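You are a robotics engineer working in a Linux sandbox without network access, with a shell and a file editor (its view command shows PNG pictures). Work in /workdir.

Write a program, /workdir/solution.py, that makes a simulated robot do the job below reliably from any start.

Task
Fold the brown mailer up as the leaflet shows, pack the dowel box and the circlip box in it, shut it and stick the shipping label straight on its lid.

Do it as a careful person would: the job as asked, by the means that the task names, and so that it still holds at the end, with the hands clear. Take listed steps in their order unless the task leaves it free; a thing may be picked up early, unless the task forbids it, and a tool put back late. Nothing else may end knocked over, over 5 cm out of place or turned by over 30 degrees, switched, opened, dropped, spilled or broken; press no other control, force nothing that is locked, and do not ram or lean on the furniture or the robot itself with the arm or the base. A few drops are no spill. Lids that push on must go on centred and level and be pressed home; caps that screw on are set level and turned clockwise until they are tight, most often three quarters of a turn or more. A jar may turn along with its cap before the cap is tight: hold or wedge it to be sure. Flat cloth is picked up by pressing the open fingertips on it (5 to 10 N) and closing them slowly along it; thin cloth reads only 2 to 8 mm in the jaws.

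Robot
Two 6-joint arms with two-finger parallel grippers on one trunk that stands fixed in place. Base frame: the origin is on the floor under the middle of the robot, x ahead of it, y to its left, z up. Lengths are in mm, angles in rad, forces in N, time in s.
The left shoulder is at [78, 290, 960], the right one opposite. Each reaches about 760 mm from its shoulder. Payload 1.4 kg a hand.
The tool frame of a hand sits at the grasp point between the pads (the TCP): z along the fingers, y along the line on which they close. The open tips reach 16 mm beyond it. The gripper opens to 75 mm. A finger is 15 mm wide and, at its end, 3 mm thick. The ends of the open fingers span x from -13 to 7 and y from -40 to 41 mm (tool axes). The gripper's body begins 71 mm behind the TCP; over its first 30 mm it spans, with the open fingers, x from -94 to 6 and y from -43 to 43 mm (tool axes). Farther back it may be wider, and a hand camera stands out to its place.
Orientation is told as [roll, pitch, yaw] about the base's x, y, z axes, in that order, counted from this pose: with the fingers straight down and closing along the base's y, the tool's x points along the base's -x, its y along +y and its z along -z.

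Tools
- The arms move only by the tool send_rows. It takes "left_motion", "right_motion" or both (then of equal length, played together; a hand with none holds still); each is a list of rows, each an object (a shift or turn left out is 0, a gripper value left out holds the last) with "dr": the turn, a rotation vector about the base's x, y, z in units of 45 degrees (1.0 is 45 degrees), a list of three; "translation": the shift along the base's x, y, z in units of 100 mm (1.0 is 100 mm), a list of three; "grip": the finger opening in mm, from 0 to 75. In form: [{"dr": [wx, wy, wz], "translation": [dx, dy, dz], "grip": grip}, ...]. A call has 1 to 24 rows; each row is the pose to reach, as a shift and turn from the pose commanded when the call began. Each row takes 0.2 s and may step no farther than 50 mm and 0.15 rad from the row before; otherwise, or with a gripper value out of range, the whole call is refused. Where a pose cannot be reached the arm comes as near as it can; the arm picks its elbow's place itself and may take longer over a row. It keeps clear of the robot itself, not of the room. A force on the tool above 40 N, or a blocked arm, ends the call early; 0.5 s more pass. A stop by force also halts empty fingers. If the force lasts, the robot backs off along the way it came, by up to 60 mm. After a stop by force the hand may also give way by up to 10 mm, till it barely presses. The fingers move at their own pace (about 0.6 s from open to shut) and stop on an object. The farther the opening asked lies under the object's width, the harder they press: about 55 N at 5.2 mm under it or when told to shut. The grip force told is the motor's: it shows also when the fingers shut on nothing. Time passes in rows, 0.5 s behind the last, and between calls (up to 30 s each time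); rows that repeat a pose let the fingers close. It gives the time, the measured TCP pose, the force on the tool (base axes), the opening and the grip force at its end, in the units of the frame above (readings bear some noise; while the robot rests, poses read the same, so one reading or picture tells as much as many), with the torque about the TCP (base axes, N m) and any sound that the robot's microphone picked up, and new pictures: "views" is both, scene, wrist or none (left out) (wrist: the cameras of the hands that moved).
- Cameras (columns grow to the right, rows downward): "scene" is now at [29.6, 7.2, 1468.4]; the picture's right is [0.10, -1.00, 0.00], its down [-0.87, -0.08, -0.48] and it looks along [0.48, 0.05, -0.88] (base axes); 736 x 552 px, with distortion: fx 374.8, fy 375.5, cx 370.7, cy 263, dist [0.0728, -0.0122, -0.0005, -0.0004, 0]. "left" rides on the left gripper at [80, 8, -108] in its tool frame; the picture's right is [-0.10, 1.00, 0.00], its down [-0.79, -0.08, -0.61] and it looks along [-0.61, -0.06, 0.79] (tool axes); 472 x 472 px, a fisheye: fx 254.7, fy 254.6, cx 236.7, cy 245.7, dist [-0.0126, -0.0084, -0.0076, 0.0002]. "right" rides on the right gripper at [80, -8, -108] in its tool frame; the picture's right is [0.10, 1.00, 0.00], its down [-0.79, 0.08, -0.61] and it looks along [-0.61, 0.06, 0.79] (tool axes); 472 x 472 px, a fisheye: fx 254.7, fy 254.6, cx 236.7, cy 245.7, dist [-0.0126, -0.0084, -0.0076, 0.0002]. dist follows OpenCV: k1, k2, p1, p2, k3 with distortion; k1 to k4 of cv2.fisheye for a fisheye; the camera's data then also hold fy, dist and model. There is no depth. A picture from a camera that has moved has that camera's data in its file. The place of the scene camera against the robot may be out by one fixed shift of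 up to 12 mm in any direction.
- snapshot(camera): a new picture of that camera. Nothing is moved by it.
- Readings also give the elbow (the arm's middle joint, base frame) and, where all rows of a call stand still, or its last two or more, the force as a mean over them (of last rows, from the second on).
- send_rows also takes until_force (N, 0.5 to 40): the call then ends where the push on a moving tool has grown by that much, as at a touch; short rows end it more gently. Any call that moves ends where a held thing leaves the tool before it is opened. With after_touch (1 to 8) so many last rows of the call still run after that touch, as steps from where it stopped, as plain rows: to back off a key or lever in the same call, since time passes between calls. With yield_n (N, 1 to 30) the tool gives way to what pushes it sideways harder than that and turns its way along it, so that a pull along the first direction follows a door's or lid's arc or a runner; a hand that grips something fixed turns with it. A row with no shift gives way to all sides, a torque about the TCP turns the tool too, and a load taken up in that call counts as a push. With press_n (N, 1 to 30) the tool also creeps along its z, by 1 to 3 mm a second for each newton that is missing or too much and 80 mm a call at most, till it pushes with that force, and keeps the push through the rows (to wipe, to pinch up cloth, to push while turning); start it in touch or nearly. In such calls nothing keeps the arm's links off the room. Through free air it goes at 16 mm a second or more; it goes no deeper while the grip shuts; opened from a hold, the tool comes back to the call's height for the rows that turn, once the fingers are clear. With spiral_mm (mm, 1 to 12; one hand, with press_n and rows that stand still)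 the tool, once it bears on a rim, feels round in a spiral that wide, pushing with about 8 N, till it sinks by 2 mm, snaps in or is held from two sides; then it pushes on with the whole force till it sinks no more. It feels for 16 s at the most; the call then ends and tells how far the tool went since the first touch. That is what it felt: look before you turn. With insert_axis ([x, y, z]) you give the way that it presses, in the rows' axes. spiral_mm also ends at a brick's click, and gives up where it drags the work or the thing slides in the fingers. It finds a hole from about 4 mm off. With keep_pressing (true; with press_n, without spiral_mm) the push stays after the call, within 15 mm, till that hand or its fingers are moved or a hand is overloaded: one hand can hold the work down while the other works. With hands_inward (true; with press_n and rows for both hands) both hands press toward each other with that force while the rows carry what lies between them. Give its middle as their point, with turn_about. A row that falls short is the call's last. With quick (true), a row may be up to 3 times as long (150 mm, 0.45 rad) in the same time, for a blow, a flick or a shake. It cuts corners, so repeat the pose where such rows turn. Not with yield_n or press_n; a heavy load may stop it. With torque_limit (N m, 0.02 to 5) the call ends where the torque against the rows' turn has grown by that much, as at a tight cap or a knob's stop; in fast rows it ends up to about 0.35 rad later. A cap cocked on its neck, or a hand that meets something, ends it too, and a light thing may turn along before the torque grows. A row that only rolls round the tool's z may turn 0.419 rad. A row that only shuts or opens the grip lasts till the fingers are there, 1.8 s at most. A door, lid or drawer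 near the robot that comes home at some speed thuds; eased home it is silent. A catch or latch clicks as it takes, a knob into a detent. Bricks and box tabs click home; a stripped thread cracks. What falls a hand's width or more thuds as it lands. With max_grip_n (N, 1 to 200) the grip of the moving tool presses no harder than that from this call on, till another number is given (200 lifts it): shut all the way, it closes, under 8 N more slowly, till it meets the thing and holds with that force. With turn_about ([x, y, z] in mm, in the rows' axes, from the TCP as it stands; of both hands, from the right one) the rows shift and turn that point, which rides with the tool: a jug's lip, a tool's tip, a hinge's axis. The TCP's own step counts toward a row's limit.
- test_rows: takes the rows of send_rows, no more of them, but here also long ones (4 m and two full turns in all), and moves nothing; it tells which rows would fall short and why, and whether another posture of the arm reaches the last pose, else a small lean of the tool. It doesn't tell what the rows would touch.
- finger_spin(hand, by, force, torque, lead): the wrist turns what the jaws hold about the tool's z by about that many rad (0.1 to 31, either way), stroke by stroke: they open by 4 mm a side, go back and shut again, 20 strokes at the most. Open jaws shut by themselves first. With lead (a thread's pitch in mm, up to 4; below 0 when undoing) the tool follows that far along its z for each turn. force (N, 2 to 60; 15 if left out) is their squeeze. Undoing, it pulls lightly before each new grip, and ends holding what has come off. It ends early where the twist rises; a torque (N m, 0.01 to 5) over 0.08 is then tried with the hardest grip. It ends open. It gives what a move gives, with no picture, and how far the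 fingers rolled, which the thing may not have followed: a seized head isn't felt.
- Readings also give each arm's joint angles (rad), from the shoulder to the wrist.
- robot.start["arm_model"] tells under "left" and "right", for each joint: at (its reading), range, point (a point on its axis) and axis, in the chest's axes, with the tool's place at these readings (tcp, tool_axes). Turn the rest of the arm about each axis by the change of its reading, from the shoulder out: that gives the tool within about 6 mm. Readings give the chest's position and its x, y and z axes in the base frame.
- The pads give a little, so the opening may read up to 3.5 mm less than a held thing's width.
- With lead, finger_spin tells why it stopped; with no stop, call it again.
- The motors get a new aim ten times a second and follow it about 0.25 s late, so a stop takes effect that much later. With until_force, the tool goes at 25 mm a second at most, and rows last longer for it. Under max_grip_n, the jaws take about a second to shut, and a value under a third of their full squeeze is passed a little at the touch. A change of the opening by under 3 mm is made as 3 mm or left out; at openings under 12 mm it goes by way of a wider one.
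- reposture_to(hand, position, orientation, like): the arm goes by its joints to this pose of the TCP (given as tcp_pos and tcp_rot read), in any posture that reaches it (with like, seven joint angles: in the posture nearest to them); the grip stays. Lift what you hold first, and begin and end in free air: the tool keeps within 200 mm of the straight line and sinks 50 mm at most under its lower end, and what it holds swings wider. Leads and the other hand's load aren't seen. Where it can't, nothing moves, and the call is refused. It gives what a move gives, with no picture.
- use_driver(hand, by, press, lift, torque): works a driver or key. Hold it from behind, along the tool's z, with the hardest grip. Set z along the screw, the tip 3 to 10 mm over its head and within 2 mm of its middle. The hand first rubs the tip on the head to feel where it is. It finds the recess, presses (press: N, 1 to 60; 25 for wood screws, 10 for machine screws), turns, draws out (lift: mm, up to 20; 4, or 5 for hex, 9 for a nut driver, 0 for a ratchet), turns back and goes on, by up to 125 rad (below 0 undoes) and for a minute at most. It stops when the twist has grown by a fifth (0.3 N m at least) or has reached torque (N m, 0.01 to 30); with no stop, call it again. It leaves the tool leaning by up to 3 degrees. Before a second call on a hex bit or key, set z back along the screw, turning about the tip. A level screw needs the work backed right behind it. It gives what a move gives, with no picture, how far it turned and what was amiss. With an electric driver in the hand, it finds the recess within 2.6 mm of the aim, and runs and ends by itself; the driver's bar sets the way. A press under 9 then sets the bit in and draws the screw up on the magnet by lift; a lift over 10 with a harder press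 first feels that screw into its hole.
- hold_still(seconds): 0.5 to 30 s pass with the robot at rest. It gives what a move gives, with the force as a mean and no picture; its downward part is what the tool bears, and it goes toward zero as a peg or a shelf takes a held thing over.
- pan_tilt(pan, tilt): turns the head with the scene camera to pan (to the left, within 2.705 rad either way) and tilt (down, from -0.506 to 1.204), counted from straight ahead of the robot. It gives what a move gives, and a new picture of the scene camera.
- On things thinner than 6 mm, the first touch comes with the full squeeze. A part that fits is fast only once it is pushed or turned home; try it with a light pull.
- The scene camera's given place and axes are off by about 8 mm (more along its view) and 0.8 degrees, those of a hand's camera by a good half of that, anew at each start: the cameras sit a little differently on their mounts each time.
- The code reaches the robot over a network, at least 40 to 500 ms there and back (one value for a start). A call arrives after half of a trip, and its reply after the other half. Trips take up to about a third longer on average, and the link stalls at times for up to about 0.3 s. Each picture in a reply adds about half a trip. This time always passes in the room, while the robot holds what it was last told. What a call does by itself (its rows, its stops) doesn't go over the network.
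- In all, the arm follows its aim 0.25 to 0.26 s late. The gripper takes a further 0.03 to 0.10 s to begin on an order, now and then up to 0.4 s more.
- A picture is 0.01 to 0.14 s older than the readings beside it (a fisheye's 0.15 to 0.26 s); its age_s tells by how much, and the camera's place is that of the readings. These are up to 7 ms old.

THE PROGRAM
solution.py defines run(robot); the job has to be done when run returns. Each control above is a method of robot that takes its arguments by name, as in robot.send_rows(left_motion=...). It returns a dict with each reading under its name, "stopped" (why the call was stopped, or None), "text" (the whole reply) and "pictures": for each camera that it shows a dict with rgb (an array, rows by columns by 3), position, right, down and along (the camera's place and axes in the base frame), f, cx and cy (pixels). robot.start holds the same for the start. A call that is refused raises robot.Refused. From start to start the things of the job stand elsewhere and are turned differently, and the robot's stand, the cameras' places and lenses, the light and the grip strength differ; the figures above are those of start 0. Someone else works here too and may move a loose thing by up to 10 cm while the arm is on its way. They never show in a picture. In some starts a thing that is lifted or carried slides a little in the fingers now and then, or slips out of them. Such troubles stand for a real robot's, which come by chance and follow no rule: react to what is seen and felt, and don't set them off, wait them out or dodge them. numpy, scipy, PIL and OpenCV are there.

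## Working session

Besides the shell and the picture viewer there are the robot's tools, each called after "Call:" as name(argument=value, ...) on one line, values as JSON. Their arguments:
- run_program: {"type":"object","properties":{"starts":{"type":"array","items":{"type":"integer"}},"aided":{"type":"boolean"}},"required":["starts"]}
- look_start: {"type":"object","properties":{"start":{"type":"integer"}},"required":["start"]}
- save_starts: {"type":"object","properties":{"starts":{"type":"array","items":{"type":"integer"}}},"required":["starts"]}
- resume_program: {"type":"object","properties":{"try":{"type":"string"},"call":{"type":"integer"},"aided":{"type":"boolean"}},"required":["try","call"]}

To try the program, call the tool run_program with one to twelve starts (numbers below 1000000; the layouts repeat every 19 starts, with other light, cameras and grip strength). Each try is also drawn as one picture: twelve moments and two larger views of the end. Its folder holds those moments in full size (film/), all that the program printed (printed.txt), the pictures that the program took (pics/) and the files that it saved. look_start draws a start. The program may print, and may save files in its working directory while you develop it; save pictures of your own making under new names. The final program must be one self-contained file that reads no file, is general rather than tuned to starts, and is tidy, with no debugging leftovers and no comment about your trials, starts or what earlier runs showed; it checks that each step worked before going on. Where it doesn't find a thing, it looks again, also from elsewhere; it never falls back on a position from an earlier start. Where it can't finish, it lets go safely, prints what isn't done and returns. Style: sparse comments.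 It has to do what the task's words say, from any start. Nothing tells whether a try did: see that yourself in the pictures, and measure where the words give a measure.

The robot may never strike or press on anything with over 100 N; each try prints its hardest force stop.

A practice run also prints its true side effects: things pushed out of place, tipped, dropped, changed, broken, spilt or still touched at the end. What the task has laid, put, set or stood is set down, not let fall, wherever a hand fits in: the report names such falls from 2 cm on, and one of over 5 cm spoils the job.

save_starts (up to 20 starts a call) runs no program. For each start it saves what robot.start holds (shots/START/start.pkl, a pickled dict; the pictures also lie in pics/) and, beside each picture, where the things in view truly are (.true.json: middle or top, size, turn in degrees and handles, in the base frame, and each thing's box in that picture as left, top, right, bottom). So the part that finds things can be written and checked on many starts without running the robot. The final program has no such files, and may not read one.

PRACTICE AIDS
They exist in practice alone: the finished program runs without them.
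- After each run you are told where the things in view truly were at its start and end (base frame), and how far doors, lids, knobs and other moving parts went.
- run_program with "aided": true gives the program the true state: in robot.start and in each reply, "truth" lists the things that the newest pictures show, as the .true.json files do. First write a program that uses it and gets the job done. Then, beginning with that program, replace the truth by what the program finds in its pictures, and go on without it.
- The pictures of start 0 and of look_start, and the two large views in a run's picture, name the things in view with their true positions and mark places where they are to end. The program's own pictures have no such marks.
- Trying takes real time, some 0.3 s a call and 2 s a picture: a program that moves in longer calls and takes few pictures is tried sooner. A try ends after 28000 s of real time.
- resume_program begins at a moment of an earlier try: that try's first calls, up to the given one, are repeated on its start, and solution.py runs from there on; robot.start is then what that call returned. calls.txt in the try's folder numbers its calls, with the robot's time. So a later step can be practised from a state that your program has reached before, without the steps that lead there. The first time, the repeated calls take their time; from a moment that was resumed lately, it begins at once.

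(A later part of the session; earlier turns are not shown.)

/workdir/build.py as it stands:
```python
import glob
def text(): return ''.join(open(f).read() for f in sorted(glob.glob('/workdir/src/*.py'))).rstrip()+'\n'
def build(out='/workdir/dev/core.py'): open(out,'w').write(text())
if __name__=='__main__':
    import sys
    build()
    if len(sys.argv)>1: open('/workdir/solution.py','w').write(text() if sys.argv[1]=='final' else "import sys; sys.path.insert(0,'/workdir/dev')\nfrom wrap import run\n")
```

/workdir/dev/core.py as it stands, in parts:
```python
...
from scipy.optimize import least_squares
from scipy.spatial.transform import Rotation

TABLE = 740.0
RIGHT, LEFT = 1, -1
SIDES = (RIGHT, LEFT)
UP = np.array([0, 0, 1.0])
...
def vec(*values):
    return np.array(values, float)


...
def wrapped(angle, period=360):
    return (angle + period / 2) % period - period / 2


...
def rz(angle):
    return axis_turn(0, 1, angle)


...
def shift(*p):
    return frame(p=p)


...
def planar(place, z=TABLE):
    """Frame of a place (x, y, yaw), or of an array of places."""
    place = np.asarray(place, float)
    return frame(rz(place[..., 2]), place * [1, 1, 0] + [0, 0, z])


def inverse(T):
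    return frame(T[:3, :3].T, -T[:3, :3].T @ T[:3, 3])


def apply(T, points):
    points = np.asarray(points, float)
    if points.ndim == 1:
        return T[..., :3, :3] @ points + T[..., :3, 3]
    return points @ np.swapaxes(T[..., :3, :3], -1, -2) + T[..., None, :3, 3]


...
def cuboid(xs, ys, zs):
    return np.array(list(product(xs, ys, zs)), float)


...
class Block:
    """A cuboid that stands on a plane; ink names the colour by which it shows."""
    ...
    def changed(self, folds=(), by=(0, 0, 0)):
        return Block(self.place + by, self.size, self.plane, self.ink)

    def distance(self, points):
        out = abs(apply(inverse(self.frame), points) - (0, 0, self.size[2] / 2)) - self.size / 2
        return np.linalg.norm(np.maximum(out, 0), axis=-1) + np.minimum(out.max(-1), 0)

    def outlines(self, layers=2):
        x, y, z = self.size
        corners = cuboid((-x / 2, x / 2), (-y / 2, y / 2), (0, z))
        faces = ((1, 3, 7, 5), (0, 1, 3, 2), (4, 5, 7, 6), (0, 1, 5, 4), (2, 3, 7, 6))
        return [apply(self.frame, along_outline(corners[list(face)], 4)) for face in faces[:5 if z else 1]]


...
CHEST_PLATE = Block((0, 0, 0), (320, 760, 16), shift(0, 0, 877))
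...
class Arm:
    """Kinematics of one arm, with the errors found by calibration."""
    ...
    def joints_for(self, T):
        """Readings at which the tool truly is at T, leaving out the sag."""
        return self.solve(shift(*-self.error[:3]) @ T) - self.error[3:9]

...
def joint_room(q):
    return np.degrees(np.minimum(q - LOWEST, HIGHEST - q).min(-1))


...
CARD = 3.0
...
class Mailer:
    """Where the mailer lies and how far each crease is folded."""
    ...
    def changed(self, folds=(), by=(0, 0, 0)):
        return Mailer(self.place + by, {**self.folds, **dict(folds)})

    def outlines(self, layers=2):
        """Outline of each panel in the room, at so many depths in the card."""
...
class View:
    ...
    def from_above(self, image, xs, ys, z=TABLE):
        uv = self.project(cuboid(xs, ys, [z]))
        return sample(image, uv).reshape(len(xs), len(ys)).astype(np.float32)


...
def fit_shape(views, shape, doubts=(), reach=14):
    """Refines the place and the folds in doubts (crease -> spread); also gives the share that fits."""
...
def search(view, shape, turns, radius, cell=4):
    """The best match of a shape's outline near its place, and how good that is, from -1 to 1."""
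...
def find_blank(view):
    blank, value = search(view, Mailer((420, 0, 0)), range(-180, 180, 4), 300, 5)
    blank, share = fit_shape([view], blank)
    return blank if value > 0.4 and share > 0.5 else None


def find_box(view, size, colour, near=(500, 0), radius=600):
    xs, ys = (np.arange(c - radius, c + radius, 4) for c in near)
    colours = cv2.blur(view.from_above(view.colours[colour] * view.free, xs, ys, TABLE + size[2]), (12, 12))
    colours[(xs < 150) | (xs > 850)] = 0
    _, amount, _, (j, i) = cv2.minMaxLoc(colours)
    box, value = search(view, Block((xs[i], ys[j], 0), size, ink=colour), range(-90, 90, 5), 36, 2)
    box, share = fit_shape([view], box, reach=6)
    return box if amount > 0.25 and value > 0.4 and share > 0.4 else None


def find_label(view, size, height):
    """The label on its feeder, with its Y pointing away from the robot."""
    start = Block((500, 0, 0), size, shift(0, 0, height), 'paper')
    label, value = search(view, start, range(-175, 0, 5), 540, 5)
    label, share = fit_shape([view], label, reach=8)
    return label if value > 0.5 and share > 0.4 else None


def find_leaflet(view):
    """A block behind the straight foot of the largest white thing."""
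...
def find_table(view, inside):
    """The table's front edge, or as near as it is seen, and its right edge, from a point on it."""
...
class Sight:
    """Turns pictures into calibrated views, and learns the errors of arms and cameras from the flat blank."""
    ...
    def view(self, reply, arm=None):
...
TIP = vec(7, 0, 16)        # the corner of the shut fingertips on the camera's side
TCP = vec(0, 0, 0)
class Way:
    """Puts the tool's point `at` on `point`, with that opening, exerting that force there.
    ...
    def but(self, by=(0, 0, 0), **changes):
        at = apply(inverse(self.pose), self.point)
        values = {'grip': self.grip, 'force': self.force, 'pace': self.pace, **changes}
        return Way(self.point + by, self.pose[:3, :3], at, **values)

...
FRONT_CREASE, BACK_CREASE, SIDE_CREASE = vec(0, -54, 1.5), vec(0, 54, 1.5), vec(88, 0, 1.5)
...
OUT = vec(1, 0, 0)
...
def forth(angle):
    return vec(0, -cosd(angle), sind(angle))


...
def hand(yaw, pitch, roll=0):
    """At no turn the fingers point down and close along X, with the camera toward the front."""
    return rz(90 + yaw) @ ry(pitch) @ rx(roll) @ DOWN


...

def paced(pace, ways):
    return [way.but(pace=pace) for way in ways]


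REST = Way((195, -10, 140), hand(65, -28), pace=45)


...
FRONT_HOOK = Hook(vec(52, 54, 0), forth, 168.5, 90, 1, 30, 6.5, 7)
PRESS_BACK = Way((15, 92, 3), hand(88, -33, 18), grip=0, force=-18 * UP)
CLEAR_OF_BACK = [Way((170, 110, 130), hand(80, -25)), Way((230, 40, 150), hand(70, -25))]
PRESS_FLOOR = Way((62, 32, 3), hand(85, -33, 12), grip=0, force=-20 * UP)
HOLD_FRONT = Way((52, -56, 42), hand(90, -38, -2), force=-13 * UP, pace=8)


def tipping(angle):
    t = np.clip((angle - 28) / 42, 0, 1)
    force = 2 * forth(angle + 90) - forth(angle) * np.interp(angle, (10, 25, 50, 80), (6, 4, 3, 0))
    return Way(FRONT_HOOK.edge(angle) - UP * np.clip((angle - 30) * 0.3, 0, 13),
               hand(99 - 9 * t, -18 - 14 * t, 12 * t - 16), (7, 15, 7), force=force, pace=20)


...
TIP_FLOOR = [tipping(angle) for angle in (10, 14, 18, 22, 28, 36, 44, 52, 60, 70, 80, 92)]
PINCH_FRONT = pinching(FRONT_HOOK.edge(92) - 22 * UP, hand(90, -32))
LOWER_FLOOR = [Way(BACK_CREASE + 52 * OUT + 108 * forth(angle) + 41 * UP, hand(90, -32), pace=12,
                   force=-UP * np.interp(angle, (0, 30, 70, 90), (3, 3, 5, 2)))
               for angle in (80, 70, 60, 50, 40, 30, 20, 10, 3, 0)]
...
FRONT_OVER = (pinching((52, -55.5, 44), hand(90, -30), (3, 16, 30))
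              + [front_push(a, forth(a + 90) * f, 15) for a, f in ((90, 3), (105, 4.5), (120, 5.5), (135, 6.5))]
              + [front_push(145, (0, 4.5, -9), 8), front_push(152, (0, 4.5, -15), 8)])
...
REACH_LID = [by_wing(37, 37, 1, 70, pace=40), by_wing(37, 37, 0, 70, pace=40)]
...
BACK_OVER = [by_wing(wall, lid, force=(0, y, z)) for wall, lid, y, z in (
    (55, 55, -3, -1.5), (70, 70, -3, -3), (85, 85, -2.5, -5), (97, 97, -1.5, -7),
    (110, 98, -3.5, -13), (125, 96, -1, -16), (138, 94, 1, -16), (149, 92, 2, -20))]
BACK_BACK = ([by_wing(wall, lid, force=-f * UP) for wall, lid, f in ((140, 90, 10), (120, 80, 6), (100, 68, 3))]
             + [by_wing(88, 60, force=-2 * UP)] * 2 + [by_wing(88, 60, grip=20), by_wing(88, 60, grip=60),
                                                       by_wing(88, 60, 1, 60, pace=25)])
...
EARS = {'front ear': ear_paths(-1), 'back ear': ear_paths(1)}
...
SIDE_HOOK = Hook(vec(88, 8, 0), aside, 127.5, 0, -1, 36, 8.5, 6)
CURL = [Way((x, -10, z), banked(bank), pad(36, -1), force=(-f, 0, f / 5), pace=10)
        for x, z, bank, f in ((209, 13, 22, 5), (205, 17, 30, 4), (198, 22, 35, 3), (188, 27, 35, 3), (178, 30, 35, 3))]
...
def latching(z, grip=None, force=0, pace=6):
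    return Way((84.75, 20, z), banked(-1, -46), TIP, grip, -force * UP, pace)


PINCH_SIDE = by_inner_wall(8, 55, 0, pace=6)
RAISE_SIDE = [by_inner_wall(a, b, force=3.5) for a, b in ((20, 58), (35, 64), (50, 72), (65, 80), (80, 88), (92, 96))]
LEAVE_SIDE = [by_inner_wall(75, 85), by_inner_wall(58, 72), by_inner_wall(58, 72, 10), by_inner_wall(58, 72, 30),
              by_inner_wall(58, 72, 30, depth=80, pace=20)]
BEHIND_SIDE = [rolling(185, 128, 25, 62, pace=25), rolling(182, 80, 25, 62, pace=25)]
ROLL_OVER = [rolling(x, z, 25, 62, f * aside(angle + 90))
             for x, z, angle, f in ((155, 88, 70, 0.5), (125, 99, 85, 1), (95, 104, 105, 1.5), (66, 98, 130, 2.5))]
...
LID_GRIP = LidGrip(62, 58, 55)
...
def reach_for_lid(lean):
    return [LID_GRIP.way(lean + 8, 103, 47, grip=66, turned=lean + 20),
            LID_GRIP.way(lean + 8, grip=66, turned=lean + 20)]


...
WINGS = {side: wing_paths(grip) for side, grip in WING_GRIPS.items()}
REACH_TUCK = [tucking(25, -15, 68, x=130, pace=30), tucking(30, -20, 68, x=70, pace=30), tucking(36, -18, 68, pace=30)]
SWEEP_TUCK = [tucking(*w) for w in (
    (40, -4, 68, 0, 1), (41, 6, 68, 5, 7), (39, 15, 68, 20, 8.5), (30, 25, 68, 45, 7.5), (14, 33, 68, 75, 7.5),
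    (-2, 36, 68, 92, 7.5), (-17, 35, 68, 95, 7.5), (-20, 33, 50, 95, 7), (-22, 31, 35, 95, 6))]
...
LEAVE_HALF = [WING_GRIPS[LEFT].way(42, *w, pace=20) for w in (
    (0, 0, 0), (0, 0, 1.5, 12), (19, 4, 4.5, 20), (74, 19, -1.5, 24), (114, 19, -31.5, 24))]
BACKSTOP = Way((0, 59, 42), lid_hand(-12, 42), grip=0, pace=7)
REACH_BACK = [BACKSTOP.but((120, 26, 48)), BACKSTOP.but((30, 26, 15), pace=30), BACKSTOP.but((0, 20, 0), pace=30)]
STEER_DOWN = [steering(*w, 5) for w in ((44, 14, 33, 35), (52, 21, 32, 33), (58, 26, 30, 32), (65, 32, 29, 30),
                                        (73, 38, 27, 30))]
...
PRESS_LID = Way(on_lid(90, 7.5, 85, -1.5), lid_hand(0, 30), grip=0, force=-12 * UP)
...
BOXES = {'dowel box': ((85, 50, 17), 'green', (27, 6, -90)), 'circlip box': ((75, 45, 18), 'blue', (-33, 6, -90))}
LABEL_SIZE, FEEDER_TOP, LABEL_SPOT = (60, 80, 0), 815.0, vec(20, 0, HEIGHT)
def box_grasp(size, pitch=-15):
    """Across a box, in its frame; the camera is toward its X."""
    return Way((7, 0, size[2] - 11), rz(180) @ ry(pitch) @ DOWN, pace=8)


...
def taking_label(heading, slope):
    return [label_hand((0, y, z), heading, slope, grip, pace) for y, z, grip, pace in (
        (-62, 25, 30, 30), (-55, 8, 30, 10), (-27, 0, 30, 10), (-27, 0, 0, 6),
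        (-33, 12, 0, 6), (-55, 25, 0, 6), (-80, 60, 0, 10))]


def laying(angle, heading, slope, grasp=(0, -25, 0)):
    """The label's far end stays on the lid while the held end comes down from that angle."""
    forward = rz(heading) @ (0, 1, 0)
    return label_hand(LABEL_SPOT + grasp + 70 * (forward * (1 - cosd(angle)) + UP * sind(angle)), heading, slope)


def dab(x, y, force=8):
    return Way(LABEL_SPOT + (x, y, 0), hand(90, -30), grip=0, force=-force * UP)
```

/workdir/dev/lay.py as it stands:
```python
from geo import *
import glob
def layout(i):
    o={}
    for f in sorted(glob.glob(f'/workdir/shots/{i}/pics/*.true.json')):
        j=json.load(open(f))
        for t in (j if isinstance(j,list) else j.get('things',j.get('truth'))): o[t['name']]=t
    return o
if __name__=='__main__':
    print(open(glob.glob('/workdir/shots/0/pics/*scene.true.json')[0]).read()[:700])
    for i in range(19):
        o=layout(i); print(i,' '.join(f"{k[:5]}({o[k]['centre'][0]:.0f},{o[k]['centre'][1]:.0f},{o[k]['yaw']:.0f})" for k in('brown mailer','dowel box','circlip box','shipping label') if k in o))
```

```bash
cd /workdir; python - <<'E'
p='src/d_vision.py'; s=open(p).read()
a=s.index('def find_box'); b=s.index('def find_label')
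s=s[:a]+'''def find_box(view, size, colour):
    xs, ys = np.arange(150, 850, 4), np.arange(-650, 650, 4)
    colours = cv2.blur(view.from_above(view.colours[colour] * view.free, xs, ys, TABLE + size[2]), (12, 12))
    for _ in range(5):
        _, amount, _, (j, i) = cv2.minMaxLoc(colours)
        box, value = search(view, Block((xs[i], ys[j], 0), size, ink=colour), range(-90, 90, 5), 36, 2)
        if amount > 0.25 and value > 0.6:
            return fit_shape([view], box, reach=6)[0]
        cv2.circle(colours, (j, i), 15, 0, -1)
    return None


'''+s[b:]
s=s.replace("return label if value > 0.5 and share > 0.4 else None","return label if value > 0.7 and share > 0.4 else None").replace("value > 0.4 and share > 0.5","value > 0.4 and share > 0.45")
open(p,'w').write(s)
p='src/g_paths.py'; s=open(p).read()
s=s.replace("HOLD_FRONT = Way((52, -56, 42), hand(90, -38, -2), force=-13 * UP, pace=8)\n","")
s=s.replace("def tipping(angle):",'''def by_front_wall(angle):
    return Way(FRONT_CREASE + 52 * OUT + 40.5 * forth(angle), hand(90, -38, angle - 90), pace=25)


def tipping(angle):''')
s=s.replace("""def paced(pace, ways):
    return [way.but(pace=pace) for way in ways]


""","")
s=s.replace("REST = Way((195, -10, 140), hand(65, -28), pace=45)\n","""FACING = planar((0, 0, -90))
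PARKED = Way((440, 230, 260), hand(0, 0), TCP, 75, pace=45)
LOOKS = [Way(point, hand(*turn), TCP, 75, pace=45) for point, turn in (
    ((117, 281, 114), (-7, -1, 5)), ((190, 313, 130), (54, -39, 33)), ((156, 413, 148), (92, -5, 12)),
    ((195, 375, 127), (123, -38, -33)), ((149, 345, 143), (87, -5, -35)))]
REST = Way((195, -10, 140), hand(65, -28), pace=45)
""")
open(p,'w').write(s)
E
cat > src/h_plan.py <<'E'
# ---------------------------------------------------------------- planning

FLOOR_CORNERS = cuboid((-88, 88), (-60, 54), [0])
STANDING = {'front': 86, 'back': 80, 'lid': -30}
DRAG_SPOTS = [vec(x * side, y, CARD) for side in SIDES
              for x, y in ((0, -80), (0, 170), (0, 225), (125, 10), (165, 0), (95, -82), (95, 85), (65, 170))]


def for_hand(side, *paths):
    return [(side, way) for path in paths for way in path]


class Stage:
    """What a stretch of the work asks of the mailer's place: ways, room for the card, table under some points."""

    def __init__(self, ways, folds=(), supported=FLOOR_CORNERS, usual=(380, 0, -90)):
        self.ways, self.supported, self.usual = ways, supported, vec(*usual)
        self.card = apply(inverse(planar((0, 0, 0))), np.vstack(Mailer((0, 0, 0), folds).outlines(1))[::3])

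    def placed(self, place):
        T = planar(place)
        return [(side, way.placed(T, side)) for side, way in self.ways]


def side_folds(side, outer=90, top=80, inner=99):
    return {('outer', side): outer, ('top', side): top, ('inner', side): inner}


def ear_folds(angle, sides=SIDES):
    return {(ear, side): angle for ear in EARS for side in sides}


def crease_stage(first):
    ways = (for_hand(first, FRONT_HOOK.ways, TIP_FLOOR[::3], PINCH_FRONT[:1], LOWER_FLOOR[::3], FRONT_OVER[-1:])
            + for_hand(-first, [PRESS_BACK, PRESS_FLOOR], CLEAR_OF_BACK, REACH_LID, BACK_OVER[1::2], BACK_BACK[-1:]))
    return Stage(ways, supported=[*FLOOR_CORNERS, (52 * first, -128, 0)], usual=(352, -52 * first, 22 * first - 90))


def ear_stage():
    paths = [path[1::2] for paths in EARS.values() for path in paths] + [[by_front_wall(88)]]
    return Stage(for_hand(RIGHT, *paths) + for_hand(LEFT, *paths), STANDING)


def side_stage(side, first):
    ways = for_hand(side, SIDE_HOOK.ways, CURL[::2], [PINCH_SIDE], RAISE_SIDE[::2], LEAVE_SIDE[-1:], BEHIND_SIDE,
                    ROLL_OVER[::3], [latching(14), by_front_wall(93)])
    ways += for_hand(-side, [*reach_for_lid(-38), LID_GRIP.way(-25)] if first else [by_front_wall(93)])
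    folds = {**STANDING, **ear_folds(85), **({} if first else side_folds(-side))}
    return Stage(ways, folds, [*FLOOR_CORNERS, (240 * side, 8, 0)])


def closing_stage(heading, slope):
    packing = [box_grasp(size).placed(planar(place, CARD)) for size, _, place in BOXES.values()]
    ways = for_hand(RIGHT, packing, WINGS[RIGHT][0], WINGS[RIGHT][1][2::3], REACH_TUCK, SWEEP_TUCK[::3],
                    STEER_DOWN[::4], [PRESS_LID, dab(0, 25)])
    ways += for_hand(LEFT, reach_for_lid(-30), WINGS[LEFT][0], WINGS[LEFT][1][2::3], LEAVE_HALF[::2], REACH_BACK,
                     [BACKSTOP], [laying(angle, heading, slope).placed(np.eye(4), LEFT) for angle in (5, 43)])
    return Stage(ways, {**STANDING, **ear_folds(90), **side_folds(RIGHT), **side_folds(LEFT)}, usual=(388, 10, -96))


class Room:
    """What stands on the table, and the choice of places and ways that keep clear of it."""

    def __init__(self, arms, table, leaflet, label):
        self.arms, (self.front, self.right), self.leaflet = arms, table, leaflet
        self.feeder = Block((*apply(label.frame, (0, 31, 0))[:2], label.place[2]), (120, 144, FEEDER_TOP - TABLE))

    def solids(self, ways):
        """For each hand: the poses of its ways, its joints there, and points on the hand and forearm."""
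        for side, arm in self.arms.items():
            poses = np.array([way.pose for other, way in ways if other == side])
            if len(poses):
                q = arm.joints_for(poses)
                yield poses, q, np.concatenate(arm.solids(q + arm.error[3:9], 50)[:-1], 1)

    def strain(self, ways, blocks=None):
        """Shortfalls of joint room and of clearance; one is slight."""
        parts = []
        for poses, q, points in self.solids(ways):
            reach = np.linalg.norm(points[:, [0, 16]].mean(1) - apply(poses, TIP), axis=1)
            parts += [(12 - joint_room(q)) / 4, (reach - 20) / 5, (35 - CHEST_PLATE.distance(points).min(1)) / 7]
            parts += [(28 - block.distance(points).min(1)) / 8
                      for block in ([self.leaflet, self.feeder] if blocks is None else blocks)]
        return np.maximum(np.concatenate(parts), 0)

    def inside(self, points):
        return np.minimum(points[..., 0] - self.front, points[..., 1] - self.right)

    def misfit(self, place, stage):
        card = apply(planar(place), stage.card)
        clear = [block.distance(card).min() for block in (self.leaflet, self.feeder)]
        clear.append(self.inside(apply(planar(place), stage.supported)).min())
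        return np.r_[self.strain(stage.placed(place)), np.maximum(22 - vec(*clear), 0) / 4,
                     (place - stage.usual) / (60, 60, 10)]

    def cost(self, place, stage):
        return float((self.misfit(place, stage) ** 2).sum())

    def best_place(self, stage):
        return least_squares(self.misfit, stage.usual, x_scale=(10, 10, 2), args=(stage,), max_nfev=25).x

    def label_grasp(self, label):
        """Heading and slope of the hand that takes the label, the slope to lay it with, and the stage for that."""
        options = []
        for heading in range(-40, 51, 10):
            def taking(slope):
                ways = [way.placed(label.frame) for way in taking_label(heading, slope)]
                return (self.strain(for_hand(LEFT, ways), [self.leaflet]) ** 2).sum() + ((slope - 26) / 5) ** 2

            take = min(range(18, 41, 2), key=taking)
            for lay in (30, 38):
                stage = closing_stage(heading, lay)
                cost = taking(take) + self.cost(self.best_place(stage), stage) + (heading / 30) ** 2 + lay / 16
                options.append((cost, heading, take, lay, stage))
        return min(options, key=lambda option: option[0])[1:]

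    def swept(self, stages, places):
        """Points low over the table that the mailer or a hand will pass."""
        points = []
        for stage, place in zip(stages, places):
            points += [apply(planar(place), stage.card)]
            points += [solid.reshape(-1, 3) for _, _, solid in self.solids(stage.placed(place))]
        points = np.vstack(points)
        return points[points[:, 2] < TABLE + 45]

    def grasp_cost(self, box, others):
        way = box_grasp(box.size).placed(box.frame)
        strain = self.strain(for_hand(RIGHT, [way, way.but(100 * UP)]), [self.leaflet, self.feeder, *others])
        return float((strain ** 2).sum())

    def turned_for_grasp(self, box, others=()):
        return min((box, box.changed(by=(0, 0, 180))), key=lambda turned: self.grasp_cost(turned, others))

    def parking(self, box, others, swept):
        """A near place for a box out of the way."""
        tree, options = cKDTree(swept[:, :2]), []
        for x, y, yaw in product(range(200, 700, 20), range(-500, -80, 20), (90, 135, 180, 225)):
            spot = box.changed(by=vec(x, y, yaw) - box.place)
            rim = spot.outlines()[0][::4]
            clear = min(tree.query(rim[:, :2])[0].min() - 10, self.inside(rim).min() + 15,
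                        *(block.distance(rim).min() for block in (self.leaflet, *others)))
            options.append((max(35 - clear, 0) + np.linalg.norm((spot.place - box.place)[:2]) / 60, spot))
        options.sort(key=lambda option: option[0])
        return min(options[:80], key=lambda option: option[0] + self.grasp_cost(option[1], others))[1]

    def drag_stroke(self, place, goal):
        """Ways for both hands that press on the blank and slide it toward the goal; they slip by a third."""
        def stroke(side, spot, end):
            middle = apply(planar(place), (0, 60, 0))
            turn, move = wrapped(end - place)[2], apply(planar(end), (0, 60, 0)) - middle
            points = [middle + move * t + rz(turn * t) @ (apply(planar(place), spot) - middle)
                      for t in np.linspace(0, 1.45, 5)]
            return [Way(point, rz(-90) @ hand(50 * side, -20), grip=0, pace=14,
                        force=3 * ahead / max(np.linalg.norm(ahead), 1) - 6 * UP)
                    for point, ahead in zip(points, np.gradient(points, axis=0))]

        far = max(np.linalg.norm(apply(planar(goal), spot) - apply(planar(place), spot)) for spot in DRAG_SPOTS[3::8])
        end = between(place, goal, 1 / np.ceil(far / 65))
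        options = []
        for spots in permutations(DRAG_SPOTS[:8] + DRAG_SPOTS[11:], 2):
            paths = {side: stroke(side, spot, end) for side, spot in zip(SIDES, spots)}
            apart = min((b.point - a.point)[1] for a, b in zip(*paths.values()))
            if apart > 150:
                ways = [(side, way) for side in SIDES for way in paths[side][::4]]
                edge = min(self.inside(way.point) for _, way in ways)
                middle = np.linalg.norm(np.mean(spots, 0)[:2] - (0, 50))
                cost = ((self.strain(ways) ** 2).sum() + max(20 - edge, 0) + (max(220 - apart, 0) / 40) ** 2
                        + (middle / 40) ** 2 + (max(abs(spot[0]) for spot in spots) > 150))
                options.append((cost, paths))
        return min(options, key=lambda option: option[0])[1], end


def between(place, goal, t):
    """A place on the way to the goal, turning about the middle of the blank."""
    yaw = place[2] + wrapped(goal[2] - place[2]) * t
    middle = apply(planar(place), (0, 60, 0)) * (1 - t) + apply(planar(goal), (0, 60, 0)) * t
    return vec(*(middle - rz(yaw) @ (0, 60, 0))[:2], yaw)


E
sed -i 's/^from scipy.spatial.transform import Rotation/from scipy.spatial import cKDTree\nfrom scipy.spatial.transform import Rotation/' src/a_geometry.py
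python build.py; cat > /tmp/plan.py <<'E'
import sys; sys.path.insert(0,'/workdir/dev')
import pickle,numpy as np,cv2,time
from core import *
from lay import layout
np.set_printoptions(precision=0,suppress=True,linewidth=200)
def room_of(i):
    r=pickle.load(open(f'/workdir/shots/{i}/start.pkl','rb')); arms={s:Arm(s) for s in SIDES}
    s=Sight(list(arms.values())); v=s.view(r); o=layout(i); m=find_blank(v)
    P=lambda n:vec(*o[n]['centre'][:2],o[n]['yaw']); d=P('brown mailer')-m.place; d[2]=0
    f,rt=find_table(v,m.place); lf=find_leaflet(v)
    label=Block(P('shipping label'),LABEL_SIZE,shift(0,0,815),'paper')
    return arms,(f+d[0],min(rt+d[1],-330)),lf.changed(by=d),label,Mailer(P('brown mailer')),{n:Block(P(n),BOXES[n][0],ink=BOXES[n][1]) for n in BOXES}
if __name__=='__main__':
  for i in map(int,sys.argv[1:]) if sys.argv[1:] else range(19):
    t=time.time(); arms,table,lf,label,m,boxes=room_of(i); R=Room(arms,table,lf,label)
    out=f'{i} f{table[0]:.0f} lf{lf.place-[75,0,0]}'
    for n,st in (('cR',crease_stage(1)),('cL',crease_stage(-1)),('ear',ear_stage()),('sR1',side_stage(1,1)),('sL1',side_stage(-1,1))):
        p=R.best_place(st); out+=f' {n}{p}{R.cost(p,st):.0f}'
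    h,take,lay,st=R.label_grasp(label); p=R.best_place(st)
    ts=(R.strain(for_hand(LEFT,[w.placed(label.frame) for w in taking_label(h,take)]),[lf])**2).sum()
    print(out,'lab',h,take,lay,round(ts),p,round(R.cost(p,st)),'box',[round(R.grasp_cost(R.turned_for_grasp(b),[])) for b in boxes.values()],round(time.time()-t))
E
python /tmp/plan.py
```

```text
0 f195 lf[647. -42.   3.] cR[356. -63. -61.]1 cL[ 357.   46. -118.]1 ear[380.   0. -90.]0 sR1[369. -12. -86.]0 sL1[344.   4. -92.]0 lab 10 26 38 0 [387. -22. -92.] 2 box [7, 0] 8
1 f235 lf[733. -72.  -1.] cR[365. -97. -65.]1 cL[ 365.   60. -115.]30 ear[376. -21. -91.]0 sR1[369. -12. -86.]0 sL1[347.  39. -89.]5 lab 10 26 38 0 [388. -21. -92.] 6 box [0, 0] 8
2 f286 lf[746. -95.  -2.] cR[400. -35. -61.]40 cL[ 400.   35. -119.]40 ear[380.   0. -90.]0 sR1[374. -14. -86.]0 sL1[374.  14. -94.]0 lab 20 26 30 0 [392.  -2. -90.] 0 box [21, 0] 6
3 f193 lf[657. -92. -10.] cR[364. -82. -65.]0 cL[ 361.   37. -117.]0 ear[366. -19. -88.]0 sR1[369. -12. -86.]0 sL1[360. -31. -98.]1 lab 30 34 38 1 [384. -31. -93.] 2 box [1, 7] 7
4 f206 lf[ 641. -195.   -4.] cR[ 354. -108.  -62.]13 cL[ 350.   81. -119.]42 ear[341. -82. -84.]3 sR1[369. -12. -86.]32 sL1[346.  37. -89.]143 lab 20 26 38 0 [375. -57. -96.] 12 box [0, 0] 8
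5 f336 lf[799. 122.   3.] cR[ 422. -114.  -64.]109 cL[ 422.  114. -116.]109 ear[418.   0. -90.]0 sR1[426. -46. -84.]2 sL1[426.  46. -96.]2 lab 30 26 30 0 [418. -15. -89.] 2 box [158, 42] 5
6 f209 lf[673.   7.  -7.] cR[366. -72. -66.]2 cL[ 353.    1. -120.]3 ear[385. -85. -90.]2 sR1[370. -17. -87.]0 sL1[312. -70. -99.]4 lab 30 34 30 2 [392. -13. -91.] 4 box [0, 0] 5
7 f333 lf[ 775. -189.  -11.] cR[ 422. -113.  -64.]99 cL[ 419.   90. -116.]106 ear[415.   0. -90.]0 sR1[424. -38. -84.]1 sL1[424.  38. -96.]1 lab 0 26 30 0 [416. -11. -89.] 2 box [152, 0] 5
8 f211 lf[665. -42.  -4.] cR[359. -72. -62.]2 cL[ 358.   33. -117.]31 ear[363. -18. -89.]0 sR1[353.  -7. -87.]0 sL1[ 319.  -75. -102.]4 lab 20 26 30 0 [394. -16. -91.] 6 box [0, 11] 5
9 f281 lf[ 756. -167.    5.] cR[394. -94. -65.]5 cL[ 394.   94. -115.]5 ear[380.   0. -90.]0 sR1[369. -12. -86.]0 sL1[369.  12. -94.]0 lab 10 26 30 0 [403.   4. -88.] 1 box [0, 115] 4
10 f195 lf[ 732. -201.  -11.] cR[365. -60. -65.]2 cL[ 361.   34. -117.]1 ear[369. -49. -89.]1 sR1[369. -12. -86.]0 sL1[337. -37. -97.]1 lab 20 30 38 0 [374. -31. -93.] 2 box [0, 0] 6
11 f287 lf[744. -51.  -2.] cR[ 399. -102.  -65.]8 cL[ 401.   22. -120.]41 ear[380.   0. -90.]0 sR1[375. -14. -86.]0 sL1[374.  16. -94.]0 lab 10 26 38 0 [378.  18. -87.] 1 box [89, 0] 5
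12 f237 lf[ 733. -224.    2.] cR[ 368. -105.  -68.]2 cL[ 362.   82. -113.]50 ear[356. -97. -88.]3 sR1[370. -19. -87.]0 sL1[ 356.  -82. -104.]4 lab 20 40 38 11 [377. -25. -93.] 6 box [0, 0] 7
13 f233 lf[709.  10.  -2.] cR[365. -60. -65.]0 cL[ 365.   60. -115.]0 ear[380.   0. -90.]0 sR1[369. -12. -86.]0 sL1[369.  12. -94.]0 lab 10 26 38 0 [385.  -6. -90.] 0 box [0, 2] 7
14 f237 lf[735.  44.  -1.] cR[365. -60. -65.]0 cL[ 365.   60. -115.]0 ear[378.  -1. -90.]0 sR1[369. -12. -86.]0 sL1[356. -14. -95.]1 lab 10 26 30 0 [403.  -2. -89.] 4 box [0, 0] 6
15 f284 lf[ 769. -120.   -3.] cR[396. -97. -65.]8 cL[ 396.  101. -115.]37 ear[378.  -9. -90.]0 sR1[372. -13. -86.]0 sL1[366.  90. -87.]5 lab 20 26 38 0 [376. -10. -91.] 5 box [0, 0] 9
16 f288 lf[764.   5.   3.] cR[402. -31. -60.]41 cL[ 402.   37. -119.]40 ear[380.   0. -90.]0 sR1[376. -15. -86.]0 sL1[377.   7. -95.]0 lab 20 26 30 0 [393.  -6. -90.] 0 box [0, 125] 5
17 f208 lf[ 652. -220.   -5.] cR[365. -61. -65.]52 cL[ 359.   77. -118.]31 ear[339. -18. -87.]1 sR1[369. -12. -86.]2 sL1[341.  15. -90.]36 lab -40 28 38 0 [366. -74. -98.] 9 box [0, 0] 6
18 f284 lf[757. -18.  -2.] cR[396. -97. -65.]7 cL[ 390.   41. -117.]18 ear[380.   0. -90.]0 sR1[372. -13. -86.]0 sL1[367.  91. -87.]4 lab 20 26 30 0 [393.  -5. -90.] 3 box [0, 0] 4
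```

```bash
cd /workdir; cat > /tmp/pl2.py <<'E'
exec(open('/tmp/plan.py').read().split("if __name__")[0])
def show(R,st,p):
    print('place',p,round(R.cost(p,st),1))
    for k,(side,w) in enumerate(st.placed(p)):
        s=R.strain([(side,w)])
        if s.max()>.6: print('  ',k,side,st.ways[k][1].point,'q',np.degrees(R.arms[side].joints_for(w.pose)),np.round(s*10))
    print('  card/edge',np.round(R.misfit(p,st)[-6:]*10))
if __name__=='__main__':
  for i in (7,11,17):
    arms,table,lf,label,m,boxes=room_of(i); R=Room(arms,table,lf,label); st=crease_stage(1); show(R,st,R.best_place(st))
E
python /tmp/pl2.py
```

```text
place [ 422. -113.  -64.] 99.2
   3 1 [  52. -113.   19.] q [ 11.  19. 137.  16.  23. 110.] [10.  0.  0.  0.  0.]
   8 1 [ 52.  60. 146.] q [ 15.  63.  26.  97.  31. 103.] [53.  0.  0.  0.  0.]
   9 1 [ 52.  35. 149.] q [ 14.  46.  58.  84.  31. 104.] [19.  0.  0.  0.  0.]
   18 -1 [154. 207. 117.] q [ -5.  83.  14.  85. -65. -37.] [46.  0.  0.  0.  0.]
  card/edge [  0.   0.  65.  12. -10.   4.]
place [ 399. -102.  -65.] 8.1
   8 1 [ 52.  60. 146.] q [ 17.  51.  49.  85.  32. 100.] [23.  0.  0.  0.  0.]
  card/edge [ 0.  0. 10.  8. -8.  3.]
place [365. -61. -65.] 52.2
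   18 -1 [154. 207. 117.] q [  0.  62.  56.  76. -64. -50.] [ 0.  0.  0.  0. 22.]
   19 -1 [ 76. 171.  90.] q [-10.  59.  68.  46. -64. -27.] [ 0.  0.  0.  0. 41.]
  card/edge [ 0. 55.  0.  2. -1.  3.]
```

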